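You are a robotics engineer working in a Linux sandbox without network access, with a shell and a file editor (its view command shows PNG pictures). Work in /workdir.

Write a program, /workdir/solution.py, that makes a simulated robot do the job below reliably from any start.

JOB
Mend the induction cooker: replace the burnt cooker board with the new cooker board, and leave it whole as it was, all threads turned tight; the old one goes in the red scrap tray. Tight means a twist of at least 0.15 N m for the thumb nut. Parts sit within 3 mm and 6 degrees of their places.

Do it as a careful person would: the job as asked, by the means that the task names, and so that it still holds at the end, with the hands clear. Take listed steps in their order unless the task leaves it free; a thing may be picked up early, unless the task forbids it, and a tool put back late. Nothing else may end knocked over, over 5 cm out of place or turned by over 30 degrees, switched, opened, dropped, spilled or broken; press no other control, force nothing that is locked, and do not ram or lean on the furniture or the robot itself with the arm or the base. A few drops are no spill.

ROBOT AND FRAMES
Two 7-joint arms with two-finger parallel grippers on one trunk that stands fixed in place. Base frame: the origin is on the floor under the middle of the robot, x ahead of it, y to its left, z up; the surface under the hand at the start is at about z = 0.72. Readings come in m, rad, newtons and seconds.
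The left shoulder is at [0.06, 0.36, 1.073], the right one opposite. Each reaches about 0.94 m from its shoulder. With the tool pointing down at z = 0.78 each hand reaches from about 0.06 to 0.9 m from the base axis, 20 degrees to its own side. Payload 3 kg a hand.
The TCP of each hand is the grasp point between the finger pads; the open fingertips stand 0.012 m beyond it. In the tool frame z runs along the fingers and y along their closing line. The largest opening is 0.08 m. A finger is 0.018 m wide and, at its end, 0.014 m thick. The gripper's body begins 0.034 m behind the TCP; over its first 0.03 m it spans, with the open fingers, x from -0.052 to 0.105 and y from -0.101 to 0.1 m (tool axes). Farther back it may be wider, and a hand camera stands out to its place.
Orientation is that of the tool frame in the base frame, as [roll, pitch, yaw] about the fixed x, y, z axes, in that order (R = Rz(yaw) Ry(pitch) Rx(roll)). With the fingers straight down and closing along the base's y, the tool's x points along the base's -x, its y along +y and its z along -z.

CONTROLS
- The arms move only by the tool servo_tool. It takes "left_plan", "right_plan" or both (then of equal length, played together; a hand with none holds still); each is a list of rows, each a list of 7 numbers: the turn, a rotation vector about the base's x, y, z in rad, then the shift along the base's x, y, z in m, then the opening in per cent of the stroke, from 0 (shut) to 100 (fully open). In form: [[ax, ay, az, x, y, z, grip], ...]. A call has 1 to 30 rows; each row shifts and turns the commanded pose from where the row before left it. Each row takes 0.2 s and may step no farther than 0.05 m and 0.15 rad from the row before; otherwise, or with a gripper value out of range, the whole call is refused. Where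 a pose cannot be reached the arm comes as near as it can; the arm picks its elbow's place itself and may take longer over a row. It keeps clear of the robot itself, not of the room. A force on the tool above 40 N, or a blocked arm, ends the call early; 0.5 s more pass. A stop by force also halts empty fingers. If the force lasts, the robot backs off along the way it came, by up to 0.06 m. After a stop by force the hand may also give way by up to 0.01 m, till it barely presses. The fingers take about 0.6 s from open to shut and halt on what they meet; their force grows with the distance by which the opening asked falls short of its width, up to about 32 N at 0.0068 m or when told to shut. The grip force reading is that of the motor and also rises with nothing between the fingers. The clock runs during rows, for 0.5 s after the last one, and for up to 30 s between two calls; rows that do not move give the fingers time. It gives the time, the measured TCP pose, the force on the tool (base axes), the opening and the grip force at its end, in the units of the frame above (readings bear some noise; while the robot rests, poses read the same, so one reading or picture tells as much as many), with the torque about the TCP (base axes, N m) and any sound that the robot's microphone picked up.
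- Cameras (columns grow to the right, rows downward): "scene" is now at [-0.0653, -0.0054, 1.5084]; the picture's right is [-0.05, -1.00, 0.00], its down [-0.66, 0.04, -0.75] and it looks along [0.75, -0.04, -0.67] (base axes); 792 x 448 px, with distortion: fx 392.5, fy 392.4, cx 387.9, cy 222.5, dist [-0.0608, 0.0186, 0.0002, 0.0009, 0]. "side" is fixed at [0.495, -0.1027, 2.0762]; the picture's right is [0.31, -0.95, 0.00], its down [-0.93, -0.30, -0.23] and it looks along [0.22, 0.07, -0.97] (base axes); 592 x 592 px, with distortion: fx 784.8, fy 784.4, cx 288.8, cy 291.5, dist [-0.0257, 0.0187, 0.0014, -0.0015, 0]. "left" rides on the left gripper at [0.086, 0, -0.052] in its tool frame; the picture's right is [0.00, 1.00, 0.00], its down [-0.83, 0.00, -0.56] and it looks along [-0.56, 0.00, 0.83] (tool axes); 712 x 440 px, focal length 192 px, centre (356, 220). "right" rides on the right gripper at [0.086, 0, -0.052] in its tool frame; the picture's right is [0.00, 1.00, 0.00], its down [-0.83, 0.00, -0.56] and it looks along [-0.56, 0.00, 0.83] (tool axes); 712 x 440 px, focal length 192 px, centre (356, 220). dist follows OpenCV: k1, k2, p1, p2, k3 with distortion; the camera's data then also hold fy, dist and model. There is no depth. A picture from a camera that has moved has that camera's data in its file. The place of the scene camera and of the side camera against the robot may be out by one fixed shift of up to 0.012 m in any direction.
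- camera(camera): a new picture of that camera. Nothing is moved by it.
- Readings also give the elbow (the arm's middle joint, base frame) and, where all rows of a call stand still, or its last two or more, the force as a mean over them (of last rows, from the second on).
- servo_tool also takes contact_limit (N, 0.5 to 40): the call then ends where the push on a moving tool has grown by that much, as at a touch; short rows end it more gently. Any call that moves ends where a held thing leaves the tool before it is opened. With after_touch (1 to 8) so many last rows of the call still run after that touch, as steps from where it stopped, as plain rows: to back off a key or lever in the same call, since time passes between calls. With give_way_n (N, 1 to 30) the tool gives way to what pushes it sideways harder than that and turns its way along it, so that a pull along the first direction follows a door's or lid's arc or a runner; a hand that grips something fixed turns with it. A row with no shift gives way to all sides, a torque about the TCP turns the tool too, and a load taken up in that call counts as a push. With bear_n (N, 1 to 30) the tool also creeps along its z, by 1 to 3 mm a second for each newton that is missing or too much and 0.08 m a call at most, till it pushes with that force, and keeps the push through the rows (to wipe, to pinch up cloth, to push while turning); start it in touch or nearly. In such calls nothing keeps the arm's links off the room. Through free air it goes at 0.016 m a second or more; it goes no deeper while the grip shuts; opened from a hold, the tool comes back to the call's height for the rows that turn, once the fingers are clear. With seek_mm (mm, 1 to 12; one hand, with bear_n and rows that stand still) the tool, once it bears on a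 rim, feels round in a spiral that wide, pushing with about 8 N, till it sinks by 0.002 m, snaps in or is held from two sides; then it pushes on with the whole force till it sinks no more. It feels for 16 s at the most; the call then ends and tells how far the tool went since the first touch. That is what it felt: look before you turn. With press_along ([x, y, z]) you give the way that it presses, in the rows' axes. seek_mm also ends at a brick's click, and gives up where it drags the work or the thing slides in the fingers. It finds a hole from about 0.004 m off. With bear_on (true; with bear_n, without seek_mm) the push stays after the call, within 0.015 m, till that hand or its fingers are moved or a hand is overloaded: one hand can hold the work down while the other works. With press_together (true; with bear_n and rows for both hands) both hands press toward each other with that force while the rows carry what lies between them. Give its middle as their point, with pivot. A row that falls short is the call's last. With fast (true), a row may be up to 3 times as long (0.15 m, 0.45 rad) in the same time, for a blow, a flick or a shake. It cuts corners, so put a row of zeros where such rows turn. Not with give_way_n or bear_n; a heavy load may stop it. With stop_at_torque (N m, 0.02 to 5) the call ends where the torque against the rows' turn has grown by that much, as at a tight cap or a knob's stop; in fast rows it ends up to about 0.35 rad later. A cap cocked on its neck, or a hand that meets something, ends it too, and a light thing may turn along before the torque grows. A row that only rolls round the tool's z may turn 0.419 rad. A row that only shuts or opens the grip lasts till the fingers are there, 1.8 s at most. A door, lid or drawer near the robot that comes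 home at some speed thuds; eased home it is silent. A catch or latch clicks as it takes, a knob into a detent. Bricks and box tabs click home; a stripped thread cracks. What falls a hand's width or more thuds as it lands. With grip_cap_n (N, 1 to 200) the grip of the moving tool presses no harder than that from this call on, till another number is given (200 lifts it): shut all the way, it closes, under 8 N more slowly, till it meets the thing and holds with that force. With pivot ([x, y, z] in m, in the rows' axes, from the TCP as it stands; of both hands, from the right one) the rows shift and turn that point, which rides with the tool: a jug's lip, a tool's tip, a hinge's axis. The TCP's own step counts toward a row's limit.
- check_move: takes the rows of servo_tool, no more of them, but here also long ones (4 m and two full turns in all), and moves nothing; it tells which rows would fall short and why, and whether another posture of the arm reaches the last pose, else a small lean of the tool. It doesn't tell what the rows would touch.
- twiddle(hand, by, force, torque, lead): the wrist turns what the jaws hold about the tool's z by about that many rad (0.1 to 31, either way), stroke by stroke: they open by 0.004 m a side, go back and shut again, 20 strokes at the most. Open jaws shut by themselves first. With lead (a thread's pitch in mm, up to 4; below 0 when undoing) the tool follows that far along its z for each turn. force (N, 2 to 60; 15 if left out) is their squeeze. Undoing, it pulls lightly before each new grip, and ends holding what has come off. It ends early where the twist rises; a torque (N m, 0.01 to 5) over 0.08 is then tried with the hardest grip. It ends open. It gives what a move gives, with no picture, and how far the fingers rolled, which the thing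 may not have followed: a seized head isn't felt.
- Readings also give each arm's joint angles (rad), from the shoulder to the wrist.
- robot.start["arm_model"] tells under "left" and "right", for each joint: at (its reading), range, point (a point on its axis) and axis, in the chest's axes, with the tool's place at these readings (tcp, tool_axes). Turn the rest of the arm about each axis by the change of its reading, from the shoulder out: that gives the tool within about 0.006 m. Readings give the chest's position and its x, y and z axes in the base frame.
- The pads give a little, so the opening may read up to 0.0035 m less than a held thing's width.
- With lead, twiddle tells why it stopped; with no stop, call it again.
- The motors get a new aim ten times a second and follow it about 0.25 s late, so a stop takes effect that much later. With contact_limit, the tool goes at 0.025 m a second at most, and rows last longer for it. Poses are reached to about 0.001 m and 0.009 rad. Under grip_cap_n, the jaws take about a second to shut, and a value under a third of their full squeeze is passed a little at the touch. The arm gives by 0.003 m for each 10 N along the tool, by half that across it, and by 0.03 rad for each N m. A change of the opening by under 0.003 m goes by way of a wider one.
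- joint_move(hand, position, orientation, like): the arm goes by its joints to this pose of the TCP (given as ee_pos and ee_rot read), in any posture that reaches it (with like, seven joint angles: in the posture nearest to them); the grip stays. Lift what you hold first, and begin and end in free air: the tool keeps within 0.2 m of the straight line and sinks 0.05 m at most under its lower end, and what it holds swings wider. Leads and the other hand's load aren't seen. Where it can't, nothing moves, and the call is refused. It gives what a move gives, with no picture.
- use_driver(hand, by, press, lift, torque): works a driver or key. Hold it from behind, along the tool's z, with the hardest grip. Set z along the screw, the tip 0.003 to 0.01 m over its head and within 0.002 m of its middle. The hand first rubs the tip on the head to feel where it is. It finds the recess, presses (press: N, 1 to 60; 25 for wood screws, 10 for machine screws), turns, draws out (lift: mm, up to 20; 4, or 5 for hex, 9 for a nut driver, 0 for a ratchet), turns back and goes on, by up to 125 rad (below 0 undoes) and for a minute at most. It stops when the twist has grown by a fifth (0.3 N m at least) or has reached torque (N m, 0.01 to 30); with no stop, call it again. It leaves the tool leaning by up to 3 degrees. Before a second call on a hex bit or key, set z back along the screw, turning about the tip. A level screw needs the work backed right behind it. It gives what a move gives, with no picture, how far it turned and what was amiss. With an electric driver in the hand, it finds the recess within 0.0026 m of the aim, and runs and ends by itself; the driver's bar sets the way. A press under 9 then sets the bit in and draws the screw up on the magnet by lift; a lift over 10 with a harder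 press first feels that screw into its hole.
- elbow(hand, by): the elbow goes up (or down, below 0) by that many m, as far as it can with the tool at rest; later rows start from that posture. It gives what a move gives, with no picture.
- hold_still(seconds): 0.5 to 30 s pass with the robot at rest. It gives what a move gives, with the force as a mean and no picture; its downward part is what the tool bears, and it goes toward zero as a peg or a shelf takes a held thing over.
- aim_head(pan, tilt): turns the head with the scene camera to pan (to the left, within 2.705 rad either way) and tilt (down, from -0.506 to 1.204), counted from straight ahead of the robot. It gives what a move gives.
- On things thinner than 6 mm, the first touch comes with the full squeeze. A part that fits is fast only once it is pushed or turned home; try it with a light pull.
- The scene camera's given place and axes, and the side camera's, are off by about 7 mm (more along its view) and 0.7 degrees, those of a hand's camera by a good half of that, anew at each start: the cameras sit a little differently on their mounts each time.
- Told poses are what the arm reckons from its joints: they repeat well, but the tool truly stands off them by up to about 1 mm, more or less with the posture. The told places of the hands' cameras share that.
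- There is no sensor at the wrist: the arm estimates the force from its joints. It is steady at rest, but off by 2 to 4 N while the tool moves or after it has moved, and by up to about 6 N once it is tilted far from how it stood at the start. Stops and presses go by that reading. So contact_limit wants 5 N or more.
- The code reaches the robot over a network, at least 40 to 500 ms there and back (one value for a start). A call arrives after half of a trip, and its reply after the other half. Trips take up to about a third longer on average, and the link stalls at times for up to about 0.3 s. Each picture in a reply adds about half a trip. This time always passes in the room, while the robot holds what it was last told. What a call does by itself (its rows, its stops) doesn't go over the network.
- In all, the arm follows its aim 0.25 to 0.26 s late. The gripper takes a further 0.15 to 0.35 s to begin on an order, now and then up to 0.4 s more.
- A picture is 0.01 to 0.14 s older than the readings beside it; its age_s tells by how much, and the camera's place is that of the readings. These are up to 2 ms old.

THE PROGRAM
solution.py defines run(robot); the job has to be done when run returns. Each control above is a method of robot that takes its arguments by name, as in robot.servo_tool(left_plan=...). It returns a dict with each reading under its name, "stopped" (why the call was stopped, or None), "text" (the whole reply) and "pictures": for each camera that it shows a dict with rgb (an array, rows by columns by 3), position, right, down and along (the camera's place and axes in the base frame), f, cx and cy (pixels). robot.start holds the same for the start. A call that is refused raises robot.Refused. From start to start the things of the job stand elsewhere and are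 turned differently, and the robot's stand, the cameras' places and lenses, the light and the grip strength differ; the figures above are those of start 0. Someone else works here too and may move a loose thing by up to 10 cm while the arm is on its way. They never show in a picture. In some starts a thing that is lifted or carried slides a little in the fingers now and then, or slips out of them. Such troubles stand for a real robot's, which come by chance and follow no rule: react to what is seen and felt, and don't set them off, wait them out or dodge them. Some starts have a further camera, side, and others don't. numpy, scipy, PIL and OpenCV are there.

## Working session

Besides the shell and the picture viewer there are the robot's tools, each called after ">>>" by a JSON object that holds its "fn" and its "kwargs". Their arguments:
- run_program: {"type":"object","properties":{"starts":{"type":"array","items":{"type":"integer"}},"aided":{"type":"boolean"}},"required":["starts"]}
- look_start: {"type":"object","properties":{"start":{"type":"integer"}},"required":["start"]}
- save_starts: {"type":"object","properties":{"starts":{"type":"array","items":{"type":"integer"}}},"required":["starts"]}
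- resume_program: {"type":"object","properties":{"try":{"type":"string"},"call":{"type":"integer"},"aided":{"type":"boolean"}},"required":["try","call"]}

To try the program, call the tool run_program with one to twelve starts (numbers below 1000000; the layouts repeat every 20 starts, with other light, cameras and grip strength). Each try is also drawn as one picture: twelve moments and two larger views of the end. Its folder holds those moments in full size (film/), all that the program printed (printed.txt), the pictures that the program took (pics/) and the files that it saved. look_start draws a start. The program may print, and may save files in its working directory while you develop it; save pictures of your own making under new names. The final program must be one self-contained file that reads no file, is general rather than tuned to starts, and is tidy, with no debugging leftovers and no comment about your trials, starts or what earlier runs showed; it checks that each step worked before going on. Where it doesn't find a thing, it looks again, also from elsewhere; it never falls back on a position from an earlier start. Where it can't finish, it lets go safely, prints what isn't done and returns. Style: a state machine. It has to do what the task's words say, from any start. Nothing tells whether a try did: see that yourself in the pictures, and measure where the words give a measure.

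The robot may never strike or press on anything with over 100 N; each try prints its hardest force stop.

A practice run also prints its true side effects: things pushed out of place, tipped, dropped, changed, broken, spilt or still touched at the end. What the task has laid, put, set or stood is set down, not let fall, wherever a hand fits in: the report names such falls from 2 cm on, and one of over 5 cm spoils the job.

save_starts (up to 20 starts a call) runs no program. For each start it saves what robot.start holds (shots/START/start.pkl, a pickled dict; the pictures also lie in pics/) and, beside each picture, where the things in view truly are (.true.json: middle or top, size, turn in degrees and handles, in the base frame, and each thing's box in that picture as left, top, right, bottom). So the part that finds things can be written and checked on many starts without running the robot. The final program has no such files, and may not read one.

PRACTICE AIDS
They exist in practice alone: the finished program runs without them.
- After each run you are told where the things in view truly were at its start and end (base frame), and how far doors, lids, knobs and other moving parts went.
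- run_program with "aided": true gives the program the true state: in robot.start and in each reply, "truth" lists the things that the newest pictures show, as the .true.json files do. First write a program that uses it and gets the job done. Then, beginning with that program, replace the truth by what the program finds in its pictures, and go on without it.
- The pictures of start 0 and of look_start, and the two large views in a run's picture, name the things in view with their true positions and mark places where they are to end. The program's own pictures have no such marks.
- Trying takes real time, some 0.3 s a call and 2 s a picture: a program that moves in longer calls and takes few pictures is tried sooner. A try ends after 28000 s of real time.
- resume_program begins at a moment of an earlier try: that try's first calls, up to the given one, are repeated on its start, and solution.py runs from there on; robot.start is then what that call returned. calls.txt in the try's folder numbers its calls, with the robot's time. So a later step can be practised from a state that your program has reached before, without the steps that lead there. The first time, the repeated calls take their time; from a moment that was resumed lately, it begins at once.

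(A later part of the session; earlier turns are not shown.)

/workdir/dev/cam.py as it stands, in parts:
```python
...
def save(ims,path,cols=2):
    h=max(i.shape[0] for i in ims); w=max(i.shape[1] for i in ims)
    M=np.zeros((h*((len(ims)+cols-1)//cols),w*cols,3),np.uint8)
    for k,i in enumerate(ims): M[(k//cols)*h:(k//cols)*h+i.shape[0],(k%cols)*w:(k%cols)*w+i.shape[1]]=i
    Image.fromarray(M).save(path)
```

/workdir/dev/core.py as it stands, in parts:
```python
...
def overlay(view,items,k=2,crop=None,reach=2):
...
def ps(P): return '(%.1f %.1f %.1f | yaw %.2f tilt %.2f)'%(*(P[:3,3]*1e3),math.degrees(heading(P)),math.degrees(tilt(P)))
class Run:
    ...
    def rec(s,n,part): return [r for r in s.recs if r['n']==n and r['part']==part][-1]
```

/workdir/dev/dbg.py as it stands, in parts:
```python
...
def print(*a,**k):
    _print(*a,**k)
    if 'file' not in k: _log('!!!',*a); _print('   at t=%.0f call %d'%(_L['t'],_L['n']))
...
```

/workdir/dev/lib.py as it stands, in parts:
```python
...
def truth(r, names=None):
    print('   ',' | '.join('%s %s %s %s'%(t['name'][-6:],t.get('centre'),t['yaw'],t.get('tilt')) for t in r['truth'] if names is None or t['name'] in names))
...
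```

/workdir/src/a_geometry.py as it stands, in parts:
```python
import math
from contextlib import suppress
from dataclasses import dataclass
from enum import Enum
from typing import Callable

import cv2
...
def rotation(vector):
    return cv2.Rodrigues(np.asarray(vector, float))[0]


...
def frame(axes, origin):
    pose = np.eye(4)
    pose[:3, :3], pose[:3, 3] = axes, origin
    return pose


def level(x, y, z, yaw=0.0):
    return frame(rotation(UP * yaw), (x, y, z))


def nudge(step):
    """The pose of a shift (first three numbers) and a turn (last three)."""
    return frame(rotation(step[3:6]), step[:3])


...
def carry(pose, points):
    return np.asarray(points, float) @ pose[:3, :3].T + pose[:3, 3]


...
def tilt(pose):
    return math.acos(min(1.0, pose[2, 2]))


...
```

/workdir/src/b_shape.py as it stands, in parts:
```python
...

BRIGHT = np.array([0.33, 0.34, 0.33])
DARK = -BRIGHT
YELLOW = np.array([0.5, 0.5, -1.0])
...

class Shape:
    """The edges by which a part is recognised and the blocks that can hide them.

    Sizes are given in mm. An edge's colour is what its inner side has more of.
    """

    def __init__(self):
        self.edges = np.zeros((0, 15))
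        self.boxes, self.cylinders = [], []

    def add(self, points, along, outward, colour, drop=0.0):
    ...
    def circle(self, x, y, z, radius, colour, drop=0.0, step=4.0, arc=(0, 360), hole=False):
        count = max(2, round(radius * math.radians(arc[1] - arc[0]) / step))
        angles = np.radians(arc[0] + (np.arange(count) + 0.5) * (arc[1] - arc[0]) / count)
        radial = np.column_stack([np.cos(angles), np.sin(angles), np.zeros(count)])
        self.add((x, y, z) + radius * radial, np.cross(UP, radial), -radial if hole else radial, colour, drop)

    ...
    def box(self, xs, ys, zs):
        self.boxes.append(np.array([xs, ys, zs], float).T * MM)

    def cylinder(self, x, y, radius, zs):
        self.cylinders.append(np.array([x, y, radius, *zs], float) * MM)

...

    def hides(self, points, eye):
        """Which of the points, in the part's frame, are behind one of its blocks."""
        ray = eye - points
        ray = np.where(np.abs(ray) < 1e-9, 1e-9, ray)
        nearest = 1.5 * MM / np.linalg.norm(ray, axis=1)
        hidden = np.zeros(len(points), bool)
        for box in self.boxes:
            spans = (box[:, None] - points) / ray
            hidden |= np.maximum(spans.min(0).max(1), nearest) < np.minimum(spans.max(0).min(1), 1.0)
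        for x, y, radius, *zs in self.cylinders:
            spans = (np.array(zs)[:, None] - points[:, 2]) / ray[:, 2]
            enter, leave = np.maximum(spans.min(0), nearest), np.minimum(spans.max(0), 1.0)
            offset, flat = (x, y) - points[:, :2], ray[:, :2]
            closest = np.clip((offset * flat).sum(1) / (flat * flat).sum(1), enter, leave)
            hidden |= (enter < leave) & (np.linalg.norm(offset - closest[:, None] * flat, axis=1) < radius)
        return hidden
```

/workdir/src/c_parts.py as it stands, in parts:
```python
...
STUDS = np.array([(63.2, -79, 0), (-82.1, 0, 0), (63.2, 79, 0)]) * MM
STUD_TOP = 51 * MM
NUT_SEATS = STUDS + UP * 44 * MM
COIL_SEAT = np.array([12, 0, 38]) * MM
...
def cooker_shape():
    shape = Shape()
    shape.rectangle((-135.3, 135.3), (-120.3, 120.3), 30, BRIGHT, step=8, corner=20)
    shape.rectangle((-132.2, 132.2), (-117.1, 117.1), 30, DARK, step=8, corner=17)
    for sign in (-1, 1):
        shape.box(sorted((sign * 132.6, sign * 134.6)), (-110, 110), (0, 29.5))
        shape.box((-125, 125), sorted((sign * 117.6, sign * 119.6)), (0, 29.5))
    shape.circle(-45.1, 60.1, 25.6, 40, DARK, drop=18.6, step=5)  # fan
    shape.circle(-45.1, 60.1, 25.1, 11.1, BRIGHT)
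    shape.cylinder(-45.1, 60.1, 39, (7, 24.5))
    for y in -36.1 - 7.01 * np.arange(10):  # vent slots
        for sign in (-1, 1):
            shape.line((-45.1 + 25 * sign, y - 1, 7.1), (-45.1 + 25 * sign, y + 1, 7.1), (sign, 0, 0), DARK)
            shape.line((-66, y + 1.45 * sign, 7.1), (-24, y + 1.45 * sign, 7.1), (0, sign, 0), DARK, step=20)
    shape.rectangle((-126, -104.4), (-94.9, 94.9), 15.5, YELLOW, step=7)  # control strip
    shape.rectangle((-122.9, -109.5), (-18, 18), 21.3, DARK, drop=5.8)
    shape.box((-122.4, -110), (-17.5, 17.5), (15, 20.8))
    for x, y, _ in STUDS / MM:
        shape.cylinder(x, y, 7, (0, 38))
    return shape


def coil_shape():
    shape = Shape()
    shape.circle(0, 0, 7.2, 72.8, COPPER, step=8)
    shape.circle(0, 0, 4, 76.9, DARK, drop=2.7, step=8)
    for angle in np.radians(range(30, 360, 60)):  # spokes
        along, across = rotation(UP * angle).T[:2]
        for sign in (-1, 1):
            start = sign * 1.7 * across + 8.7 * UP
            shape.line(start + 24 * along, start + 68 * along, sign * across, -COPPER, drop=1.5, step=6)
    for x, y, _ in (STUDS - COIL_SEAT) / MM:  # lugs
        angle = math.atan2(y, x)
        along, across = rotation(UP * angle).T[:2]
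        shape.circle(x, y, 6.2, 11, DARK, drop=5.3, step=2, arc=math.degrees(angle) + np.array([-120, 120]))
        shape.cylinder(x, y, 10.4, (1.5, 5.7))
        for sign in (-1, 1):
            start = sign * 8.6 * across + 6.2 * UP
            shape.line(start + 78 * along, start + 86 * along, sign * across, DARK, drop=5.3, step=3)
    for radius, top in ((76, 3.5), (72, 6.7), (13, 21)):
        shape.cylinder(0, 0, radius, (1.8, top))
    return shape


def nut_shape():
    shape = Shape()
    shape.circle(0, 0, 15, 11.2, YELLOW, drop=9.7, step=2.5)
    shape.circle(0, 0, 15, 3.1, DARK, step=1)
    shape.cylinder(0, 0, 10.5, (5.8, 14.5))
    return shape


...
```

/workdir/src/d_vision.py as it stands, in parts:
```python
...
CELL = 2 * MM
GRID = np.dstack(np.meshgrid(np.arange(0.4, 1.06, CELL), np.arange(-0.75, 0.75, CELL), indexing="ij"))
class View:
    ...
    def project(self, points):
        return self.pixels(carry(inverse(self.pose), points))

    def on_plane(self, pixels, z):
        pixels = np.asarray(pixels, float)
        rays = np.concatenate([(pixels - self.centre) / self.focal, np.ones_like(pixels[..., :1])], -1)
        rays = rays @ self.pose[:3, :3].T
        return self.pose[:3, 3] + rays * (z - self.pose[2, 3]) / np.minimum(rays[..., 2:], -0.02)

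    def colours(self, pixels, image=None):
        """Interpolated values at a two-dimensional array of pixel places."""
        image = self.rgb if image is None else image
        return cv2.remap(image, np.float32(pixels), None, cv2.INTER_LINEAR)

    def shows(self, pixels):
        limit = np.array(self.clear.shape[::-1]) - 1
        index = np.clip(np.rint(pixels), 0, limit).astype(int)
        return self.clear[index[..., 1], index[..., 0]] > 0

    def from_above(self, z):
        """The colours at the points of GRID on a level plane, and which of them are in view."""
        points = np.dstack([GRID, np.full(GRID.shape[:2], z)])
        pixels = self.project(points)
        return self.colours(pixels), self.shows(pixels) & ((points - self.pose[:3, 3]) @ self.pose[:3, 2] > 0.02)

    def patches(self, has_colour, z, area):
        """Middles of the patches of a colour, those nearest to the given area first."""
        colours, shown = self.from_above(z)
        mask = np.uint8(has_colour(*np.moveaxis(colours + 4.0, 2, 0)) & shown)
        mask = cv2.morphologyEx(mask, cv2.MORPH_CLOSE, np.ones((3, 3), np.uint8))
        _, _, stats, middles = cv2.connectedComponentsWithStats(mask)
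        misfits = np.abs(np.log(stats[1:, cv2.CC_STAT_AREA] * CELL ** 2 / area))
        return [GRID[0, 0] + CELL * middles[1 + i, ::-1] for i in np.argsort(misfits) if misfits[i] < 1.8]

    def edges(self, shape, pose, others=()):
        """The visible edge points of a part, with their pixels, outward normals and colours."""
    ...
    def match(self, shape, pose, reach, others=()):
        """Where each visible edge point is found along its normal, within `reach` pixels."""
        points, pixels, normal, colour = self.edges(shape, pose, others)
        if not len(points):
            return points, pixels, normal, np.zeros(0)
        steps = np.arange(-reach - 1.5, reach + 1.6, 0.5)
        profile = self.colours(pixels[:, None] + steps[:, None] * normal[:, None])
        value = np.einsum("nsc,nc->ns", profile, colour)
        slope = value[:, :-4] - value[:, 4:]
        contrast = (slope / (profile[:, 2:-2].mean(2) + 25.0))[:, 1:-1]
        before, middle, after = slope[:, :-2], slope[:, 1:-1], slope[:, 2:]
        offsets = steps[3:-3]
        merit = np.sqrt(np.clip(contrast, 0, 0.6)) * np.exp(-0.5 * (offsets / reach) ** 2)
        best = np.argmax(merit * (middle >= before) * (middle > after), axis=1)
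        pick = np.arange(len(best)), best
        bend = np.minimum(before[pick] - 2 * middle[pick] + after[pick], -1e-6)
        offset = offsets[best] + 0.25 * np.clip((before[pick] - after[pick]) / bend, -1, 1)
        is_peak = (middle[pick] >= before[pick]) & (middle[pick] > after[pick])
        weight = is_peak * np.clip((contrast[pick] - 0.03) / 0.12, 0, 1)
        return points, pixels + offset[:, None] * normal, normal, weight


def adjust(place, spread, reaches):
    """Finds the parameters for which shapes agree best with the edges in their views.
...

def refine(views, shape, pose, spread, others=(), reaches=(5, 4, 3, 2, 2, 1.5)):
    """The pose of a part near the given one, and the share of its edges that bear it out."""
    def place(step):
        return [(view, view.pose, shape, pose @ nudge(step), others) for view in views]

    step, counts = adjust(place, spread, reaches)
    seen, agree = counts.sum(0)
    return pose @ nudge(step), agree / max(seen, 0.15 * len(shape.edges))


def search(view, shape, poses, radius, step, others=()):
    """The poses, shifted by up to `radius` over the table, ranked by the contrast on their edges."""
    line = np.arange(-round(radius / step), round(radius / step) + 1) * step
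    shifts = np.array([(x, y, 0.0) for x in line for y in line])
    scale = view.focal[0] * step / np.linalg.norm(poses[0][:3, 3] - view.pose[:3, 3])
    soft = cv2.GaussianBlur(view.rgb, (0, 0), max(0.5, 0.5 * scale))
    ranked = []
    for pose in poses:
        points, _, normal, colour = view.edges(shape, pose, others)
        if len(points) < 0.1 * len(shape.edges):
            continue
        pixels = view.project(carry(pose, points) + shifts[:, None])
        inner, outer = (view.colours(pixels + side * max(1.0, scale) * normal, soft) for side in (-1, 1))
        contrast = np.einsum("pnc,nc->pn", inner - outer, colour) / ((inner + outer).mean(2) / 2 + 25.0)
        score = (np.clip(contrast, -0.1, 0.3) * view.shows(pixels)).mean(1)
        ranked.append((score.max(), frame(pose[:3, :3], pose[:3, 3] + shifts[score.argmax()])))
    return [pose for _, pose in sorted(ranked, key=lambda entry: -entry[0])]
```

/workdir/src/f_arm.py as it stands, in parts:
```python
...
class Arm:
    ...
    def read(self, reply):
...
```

View /workdir/dev/a.png

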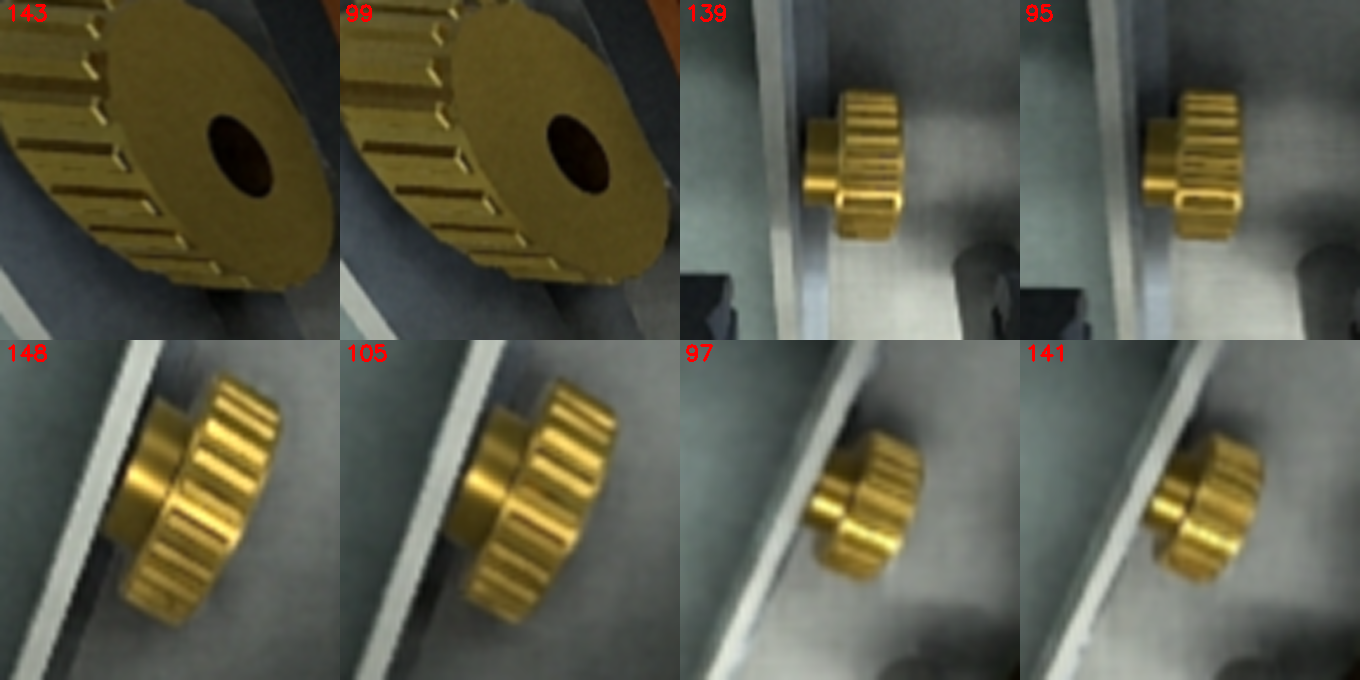

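View /workdir/dev/b.png

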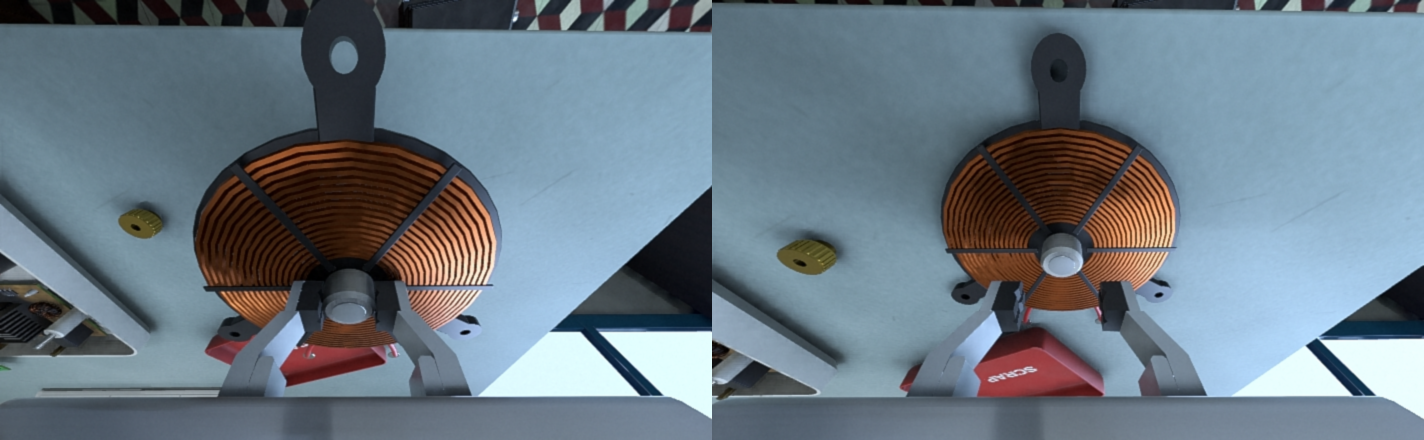

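```bash
cd /workdir; cp -r src dev/src_v1; python - <<'E'
def sub(p,a,b,n=1):
    s=open(p).read(); assert s.count(a)>=1,(p,a); open(p,'w').write(s.replace(a,b))
p='src/a_geometry.py'
sub(p,"from contextlib import suppress\nfrom dataclasses import dataclass\nfrom enum import Enum\nfrom typing import Callable\n",
"from collections import Counter\nfrom contextlib import suppress\nfrom enum import Enum\nfrom functools import cached_property\n")
sub(p,'''def nudge(step):
    """The pose of a shift (first three numbers) and a turn (last three)."""
    return frame(rotation(step[3:6]), step[:3])
''','''def nudged(pose, step):
    """The pose after a shift (first three numbers) and a turn about its own origin (last three)."""
    return frame(rotation(step[3:6]) @ pose[:3, :3], pose[:3, 3] + step[:3])


def turned(vector):
    return frame(rotation(vector), (0, 0, 0))
''')
sub(p,"math.acos(min(1.0, pose[2, 2]))","math.acos(np.clip(pose[2, 2], -1, 1))")
p='src/b_shape.py'
sub(p,"BRIGHT = np.array([0.33, 0.34, 0.33])","ANY = np.zeros(3)  # the two sides differ, in whatever way\nBRIGHT = np.array([0.33, 0.34, 0.33])")
sub(p,'''class Shape:
    """The edges by which a part is recognised and the blocks that can hide them.
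''','''def excess(difference, colour):
    """How much of each edge's colour there is in a difference of pixels."""
    return np.where(colour.any(-1), (difference * colour).sum(-1), 0.6 * np.linalg.norm(difference, axis=-1))


class Shape:
    """The edges by which a part is recognised and the blocks that it is made of.
''')
sub(p,'''    def hides(self, points, eye):''','''    @cached_property
    def tops(self):
        """Points all over the tops of the blocks."""
        def spaced(low, high):
            return np.linspace(low, high, 2 + int((high - low) / (3 * MM)))

        points = [(x, y, high[2]) for low, high in self.boxes
                  for x in spaced(low[0], high[0]) for y in spaced(low[1], high[1])]
        points += [(x + ring * math.cos(angle), y + ring * math.sin(angle), top)
                   for x, y, radius, _, top in self.cylinders
                   for ring in spaced(MM, radius) for angle in spaced(0, math.tau * ring) / ring]
        return np.array(points)

    def hides(self, points, eye):''')
p='src/c_parts.py'
sub(p,"STUD_TOP = 51 * MM\n","")
sub(p,"""    for x, y, _ in STUDS / MM:
        shape.cylinder(x, y, 7, (0, 38))
""","""    shape.box((-125.5, -105), (-94.5, 94.5), (7, 15))
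    for x, y, _ in STUDS / MM:
        shape.cylinder(x, y, 7, (0, 38))
        shape.cylinder(x, y, 2.5, (38, 51))
""")
sub(p,"""    for radius, top in ((76, 3.5)""","""    for y in (-35, 35):  # ends of the leads
        shape.cylinder(99, y, 4, (1, 4))
    for radius, top in ((76, 3.5)""")
sub(p,"""    shape.circle(0, 0, 15, 11.2, YELLOW, drop=9.7, step=2.5)
    shape.circle(0, 0, 15, 3.1, DARK, step=1)
    shape.cylinder(0, 0, 10.5, (5.8, 14.5))
""","""    for z, radius in ((14.6, 10.9), (5.2, 10.9), (0.2, 6.5)):
        shape.circle(0, 0, z, radius, ANY, step=2.5)
    for z in (14.8, 0):
        shape.circle(0, 0, z, 3.0, DARK, step=1)
    shape.cylinder(0, 0, 10.4, (5.6, 14.4))
    shape.cylinder(0, 0, 6, (0.4, 5.6))
""")
p='src/d_vision.py'
sub(p,'''    def patches(self, has_colour, z, area):
        """Middles of the patches of a colour, those nearest to the given area first."""
        colours, shown = self.from_above(z)
        mask = np.uint8(has_colour(*np.moveaxis(colours + 4.0, 2, 0)) & shown)
        mask = cv2.morphologyEx(mask, cv2.MORPH_CLOSE, np.ones((3, 3), np.uint8))
        _, _, stats, middles = cv2.connectedComponentsWithStats(mask)
        misfits = np.abs(np.log(stats[1:, cv2.CC_STAT_AREA] * CELL ** 2 / area))
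        return [GRID[0, 0] + CELL * middles[1 + i, ::-1] for i in np.argsort(misfits) if misfits[i] < 1.8]

''','''    def cells(self, has_colour, z):
        """Which points of GRID, on a level plane, are seen in a colour."""
        colours, shown = self.from_above(z)
        mask = np.uint8(has_colour(*np.moveaxis(colours + 4.0, 2, 0)) & shown)
        return cv2.morphologyEx(mask, cv2.MORPH_CLOSE, np.ones((3, 3), np.uint8))

''')
a=open(p).read()
i=a.index("    def on_plane"); j=a.index("    def colours(")
open(p,'w').write(a[:i]+a[j:])
sub(p,'''        value = np.einsum("nsc,nc->ns", profile, colour)
        slope = value[:, :-4] - value[:, 4:]
''','''        slope = excess(profile[:, :-4] - profile[:, 4:], colour[:, None])
''')
a=open(p).read(); i=a.index("def refine(")
open(p,'w').write(a[:i]+'''def refine(views, shape, pose, spread, others=(), reaches=(5, 4, 3, 2, 2, 1.5)):
    """The pose of a part near the given one, and the share of its edges that bear it out."""
    def place(step):
        return [(view, view.pose, shape, nudged(pose, step), others) for view in views]

    step, counts = adjust(place, spread, reaches)
    seen, agree = counts.sum(0)
    return nudged(pose, step), agree / max(seen, 0.15 * len(shape.edges) * len(views))


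def square(radius, step):
    """Level shifts that fill a square."""
    line = np.arange(-round(radius / step), round(radius / step) + 1) * step
    return np.array([(x, y, 0.0) for x in line for y in line])


def search(views, shape, poses, shifts, step, others=()):
    """Each pose with the shift that puts most contrast on its edges, the best poses first.

    `step` is how far the best of these may still be from the truth.
    """
    scores = np.zeros((len(poses), len(shifts)))
    for view in views:
        scale = view.focal[0] * step / np.linalg.norm(poses[0][:3, 3] + shifts.mean(0) - view.pose[:3, 3])
        soft = cv2.GaussianBlur(view.rgb, (0, 0), max(0.5, 0.5 * scale))
        for score, pose in zip(scores, poses):
            points, _, normal, colour = view.edges(shape, pose, others)
            if len(points) > 0.1 * len(shape.edges):
                pixels = view.project(carry(pose, points) + shifts[:, None])
                inner, outer = (view.colours(pixels + side * max(1.0, scale) * normal, soft) for side in (-1, 1))
                contrast = excess(inner - outer, colour) / ((inner + outer).mean(2) / 2 + 25.0)
                score += (np.clip(contrast, -0.1, 0.3) * view.shows(pixels)).mean(1)
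    return [level(*shifts[scores[i].argmax()]) @ poses[i] for i in np.argsort(-scores.max(1))]
''')
E
cat > dev/nutfit.py <<'E'
exec(open('dev/core.py').read())
from scipy.optimize import minimize
R=Run('013_start4'); views=[R.view(n) for n in (79,95,97,105,139,141,148,93)]
ck=cooker_shape(); cp=R.rec(67,'cooker')['pose']; others=[(ck,cp),(coil_shape(),cp@level(*COIL_SEAT))]
P=frame(rotation((-math.pi/2,0,0)),(.701,-.1085,.738))
sh=nut_shape()
P,s=refine(views,sh,P,[.01]*3+[.1]*3,others); print(ps(P),P[:3,2],s,carry(P,(0,0,.01)))
ims=[]
for v in views:
    px=v.project(carry(P,(0,0,.008))); h=30
    im=overlay(v,[(sh,P)],6,(px[0]-h,px[1]-h,px[0]+h,px[1]+h)); ims.append(cv2.resize(im,(350,350)))
Image.fromarray(np.vstack([np.hstack(ims[:4]),np.hstack(ims[4:])])).save('dev/a.png')
E
mv src/e_part.py src/g_job.py dev/; echo 'TABLE=.72' > src/e_part.py; python dev/nutfit.py
```

```text
(700.3 -106.5 737.3 | yaw -3.45 tilt 93.12) [ 0.05739204  0.99686714 -0.05442478] 0.6376460494154229 [ 0.7008631  -0.09653911  0.7367253 ]
```

View /workdir/dev/a.png

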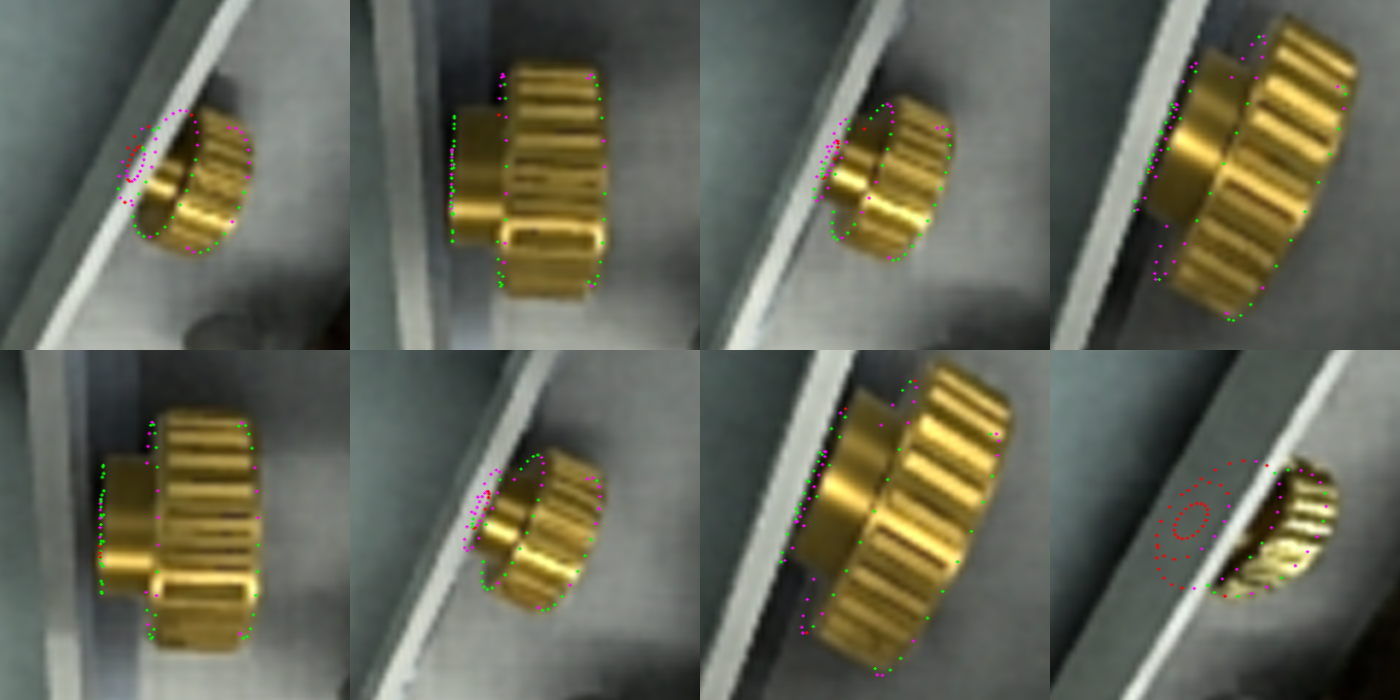

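```bash
cd /workdir; ls -la src dev; wc -l src/* dev/src_v1/*; cat dev/mk.sh; cat src/a_geometry.py src/b_shape.py
```

```text
dev:
total 6340
drwxr-xr-x 3 agent agent    4096 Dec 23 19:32 .
drwxr-xr-x 9 agent agent    4096 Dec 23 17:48 ..
-rw-r--r-- 1 agent agent  792394 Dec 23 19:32 a.png
-rw-r--r-- 1 agent agent  680275 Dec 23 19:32 b.png
-rw-r--r-- 1 agent agent    5726 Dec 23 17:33 bundle.py
-rw-r--r-- 1 agent agent    3105 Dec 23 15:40 cam.py
-rw-r--r-- 1 agent agent   55936 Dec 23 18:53 clean.py
-rw-r--r-- 1 agent agent    2307 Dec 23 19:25 core.py
-rw-r--r-- 1 agent agent    3078 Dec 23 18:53 dbg.py
-rw-r--r-- 1 agent agent    1888 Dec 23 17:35 dims.json
-rw-r--r-- 1 agent agent     645 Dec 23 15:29 e1.py
-rw-r--r-- 1 agent agent    1280 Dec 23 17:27 e10.py
-rw-r--r-- 1 agent agent     929 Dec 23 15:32 e2.py
-rw-r--r-- 1 agent agent     593 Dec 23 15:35 e3.py
-rw-r--r-- 1 agent agent    2198 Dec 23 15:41 e4.py
-rw-r--r-- 1 agent agent    1194 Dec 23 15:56 e5.py
-rw-r--r-- 1 agent agent    3021 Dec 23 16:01 e6.py
-rw-r--r-- 1 agent agent    1170 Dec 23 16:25 e7.py
-rw-r--r-- 1 agent agent    2947 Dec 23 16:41 e8.py
-rw-r--r-- 1 agent agent    2550 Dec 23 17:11 e9.py
-rw-r--r-- 1 agent agent    3938 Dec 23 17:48 e_part.py
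-rw-r--r-- 1 agent agent   25909 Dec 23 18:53 g_job.py
-rw-r--r-- 1 agent agent     256 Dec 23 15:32 kin.py
-rw-r--r-- 1 agent agent    3964 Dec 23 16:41 lib.py
-rw-r--r-- 1 agent agent 2080172 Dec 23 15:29 m_scene0.png
-rw-r--r-- 1 agent agent 1995724 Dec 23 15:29 m_scene1.png
-rwxr-xr-x 1 agent agent     216 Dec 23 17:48 mk.sh
-rw-r--r-- 1 agent agent     667 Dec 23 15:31 mont.py
-rw-r--r-- 1 agent agent    1645 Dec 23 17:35 mounts.pkl
-rw-r--r-- 1 agent agent    1645 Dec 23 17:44 mounts2.pkl
-rw-r--r-- 1 agent agent     662 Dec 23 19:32 nutfit.py
-rw-r--r-- 1 agent agent    5866 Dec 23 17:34 pm.py
-rw-r--r-- 1 agent agent  721106 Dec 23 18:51 sheet2.png
drwxr-xr-x 2 agent agent    4096 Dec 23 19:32 src_v1
-rw-r--r-- 1 agent agent    1539 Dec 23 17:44 t.py

src:
total 52
drwxr-xr-x 2 agent agent 4096 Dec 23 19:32 .
drwxr-xr-x 9 agent agent 4096 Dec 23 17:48 ..
-rw-r--r-- 1 agent agent 2091 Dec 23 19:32 a_geometry.py
-rw-r--r-- 1 agent agent 4611 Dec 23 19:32 b_shape.py
-rw-r--r-- 1 agent agent 5228 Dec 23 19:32 c_parts.py
-rw-r--r-- 1 agent agent 8916 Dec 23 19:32 d_vision.py
-rw-r--r-- 1 agent agent   10 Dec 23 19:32 e_part.py
-rw-r--r-- 1 agent agent 6125 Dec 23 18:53 f_arm.py
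   84 src/a_geometry.py
   93 src/b_shape.py
  115 src/c_parts.py
  166 src/d_vision.py
    1 src/e_part.py
  134 src/f_arm.py
   80 dev/src_v1/a_geometry.py
   74 dev/src_v1/b_shape.py
  109 dev/src_v1/c_parts.py
  171 dev/src_v1/d_vision.py
   97 dev/src_v1/e_part.py
  134 dev/src_v1/f_arm.py
  561 dev/src_v1/g_job.py
 1819 total
#!/bin/bash
cd /workdir; cat src/*.py > dev/clean.py
if [ "$1" = clean ]; then cp dev/clean.py solution.py; else cat dev/clean.py dev/dbg.py $1 > solution.py; fi
python -m py_compile solution.py && wc -l solution.py
import math
from collections import Counter
from contextlib import suppress
from enum import Enum
from functools import cached_property

import cv2
import numpy as np
from scipy.spatial.transform import Rotation

MM = 0.001
UP = np.array([0.0, 0.0, 1.0])
FINGERS_DOWN = np.diag([-1.0, 1.0, -1.0])


# ---------------------------------------------------------------- geometry

def rotation(vector):
    return cv2.Rodrigues(np.asarray(vector, float))[0]


def rotation_vector(matrix):
    return Rotation.from_matrix(matrix).as_rotvec()


def wrap(angle):
    return (angle + math.pi) % math.tau - math.pi


def frame(axes, origin):
    pose = np.eye(4)
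    pose[:3, :3], pose[:3, 3] = axes, origin
    return pose


def level(x, y, z, yaw=0.0):
    return frame(rotation(UP * yaw), (x, y, z))


def nudged(pose, step):
    """The pose after a shift (first three numbers) and a turn about its own origin (last three)."""
    return frame(rotation(step[3:6]) @ pose[:3, :3], pose[:3, 3] + step[:3])


def turned(vector):
    return frame(rotation(vector), (0, 0, 0))


def inverse(pose):
    return frame(pose[:3, :3].T, -pose[:3, :3].T @ pose[:3, 3])


def carry(pose, points):
    return np.asarray(points, float) @ pose[:3, :3].T + pose[:3, 3]


def heading(pose):
    return math.atan2(pose[1, 0] - pose[0, 1], pose[0, 0] + pose[1, 1])


def tilt(pose):
    return math.acos(np.clip(pose[2, 2], -1, 1))


def raised(pose, height):
    return level(0, 0, height) @ pose


def pose_of(aim):
    """The tool pose of an aim: x, y, z, a yaw that is not wrapped, and a lean about x and y."""
    return frame(rotation((aim[4], aim[5], 0)) @ rotation(UP * aim[3]) @ FINGERS_DOWN, aim[:3])


def aim_of(pose, near_yaw):
    axis = np.cross(-UP, pose[:3, 2])
    lean = axis / np.sinc(math.asin(min(1.0, np.linalg.norm(axis))) / math.pi)
    yaw = heading(rotation(-lean) @ pose[:3, :3] @ FINGERS_DOWN)
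    return np.r_[pose[:3, 3], near_yaw + wrap(yaw - near_yaw), lean[:2]]


def gap(a, b):
    """Distance between two points, seen from above."""
    return math.hypot(a[0] - b[0], a[1] - b[1])


# ------------------------------------------------------------- part shapes

ANY = np.zeros(3)  # the two sides differ, in whatever way
BRIGHT = np.array([0.33, 0.34, 0.33])
DARK = -BRIGHT
YELLOW = np.array([0.5, 0.5, -1.0])
GREEN = np.array([-0.6, 1.0, -0.4])
RED = np.array([1.0, -0.6, -0.4])
COPPER = np.array([1.0, 0.0, -1.0])
BROWN = np.array([-0.5, 0.9, -1.0])


def excess(difference, colour):
    """How much of each edge's colour there is in a difference of pixels."""
    return np.where(colour.any(-1), (difference * colour).sum(-1), 0.6 * np.linalg.norm(difference, axis=-1))


class Shape:
    """The edges by which a part is recognised and the blocks that it is made of.

    Sizes are given in mm. An edge's colour is what its inner side has more of.
    """

    def __init__(self):
        self.edges = np.zeros((0, 15))
        self.boxes, self.cylinders = [], []

    def add(self, points, along, outward, colour, drop=0.0):
        """Edge points; where the face below them is in view, the edge lies `drop` lower."""
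        points = np.asarray(points, float) * MM
        columns = (points, points - UP * drop * MM, along, outward, colour)
        self.edges = np.vstack([self.edges, np.hstack([np.broadcast_to(c, points.shape) for c in columns])])

    def line(self, start, end, outward, colour, drop=0.0, step=4.0):
        start, span = np.array(start, float), np.subtract(end, start)
        length = np.linalg.norm(span)
        count = max(1, round(length / step))
        self.add(start + np.outer(np.arange(count) + 0.5, span / count), span / length, outward, colour, drop)

    def circle(self, x, y, z, radius, colour, drop=0.0, step=4.0, arc=(0, 360), hole=False):
        count = max(2, round(radius * math.radians(arc[1] - arc[0]) / step))
        angles = np.radians(arc[0] + (np.arange(count) + 0.5) * (arc[1] - arc[0]) / count)
        radial = np.column_stack([np.cos(angles), np.sin(angles), np.zeros(count)])
        self.add((x, y, z) + radius * radial, np.cross(UP, radial), -radial if hole else radial, colour, drop)

    def rectangle(self, xs, ys, z, colour, drop=0.0, step=4.0, corner=1.0):
        for x, y, sign in zip(xs, ys, (-1, 1)):
            self.line((x, ys[0] + corner, z), (x, ys[1] - corner, z), (sign, 0, 0), colour, drop, step)
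            self.line((xs[0] + corner, y, z), (xs[1] - corner, y, z), (0, sign, 0), colour, drop, step)

    def box(self, xs, ys, zs):
        self.boxes.append(np.array([xs, ys, zs], float).T * MM)

    def cylinder(self, x, y, radius, zs):
        self.cylinders.append(np.array([x, y, radius, *zs], float) * MM)

    def include(self, other, offset):
        """Takes in another shape that stands `offset` metres from this one's origin."""
        self.edges = np.vstack([self.edges, other.edges + np.r_[offset, offset, np.zeros(9)]])
        self.boxes += [box + offset for box in other.boxes]
        self.cylinders += [cylinder + np.r_[offset[:2], 0, offset[2], offset[2]] for cylinder in other.cylinders]

    @cached_property
    def tops(self):
        """Points all over the tops of the blocks."""
        def spaced(low, high):
            return np.linspace(low, high, 2 + int((high - low) / (3 * MM)))

        points = [(x, y, high[2]) for low, high in self.boxes
                  for x in spaced(low[0], high[0]) for y in spaced(low[1], high[1])]
        points += [(x + ring * math.cos(angle), y + ring * math.sin(angle), top)
                   for x, y, radius, _, top in self.cylinders
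                   for ring in spaced(MM, radius) for angle in spaced(0, math.tau * ring) / ring]
        return np.array(points)

    def hides(self, points, eye):
        """Which of the points, in the part's frame, are behind one of its blocks."""
        ray = eye - points
        ray = np.where(np.abs(ray) < 1e-9, 1e-9, ray)
        nearest = 1.5 * MM / np.linalg.norm(ray, axis=1)
        hidden = np.zeros(len(points), bool)
        for box in self.boxes:
            spans = (box[:, None] - points) / ray
            hidden |= np.maximum(spans.min(0).max(1), nearest) < np.minimum(spans.max(0).min(1), 1.0)
        for x, y, radius, *zs in self.cylinders:
            spans = (np.array(zs)[:, None] - points[:, 2]) / ray[:, 2]
            enter, leave = np.maximum(spans.min(0), nearest), np.minimum(spans.max(0), 1.0)
            offset, flat = (x, y) - points[:, :2], ray[:, :2]
            closest = np.clip((offset * flat).sum(1) / (flat * flat).sum(1), enter, leave)
            hidden |= (enter < leave) & (np.linalg.norm(offset - closest[:, None] * flat, axis=1) < radius)
        return hidden
```

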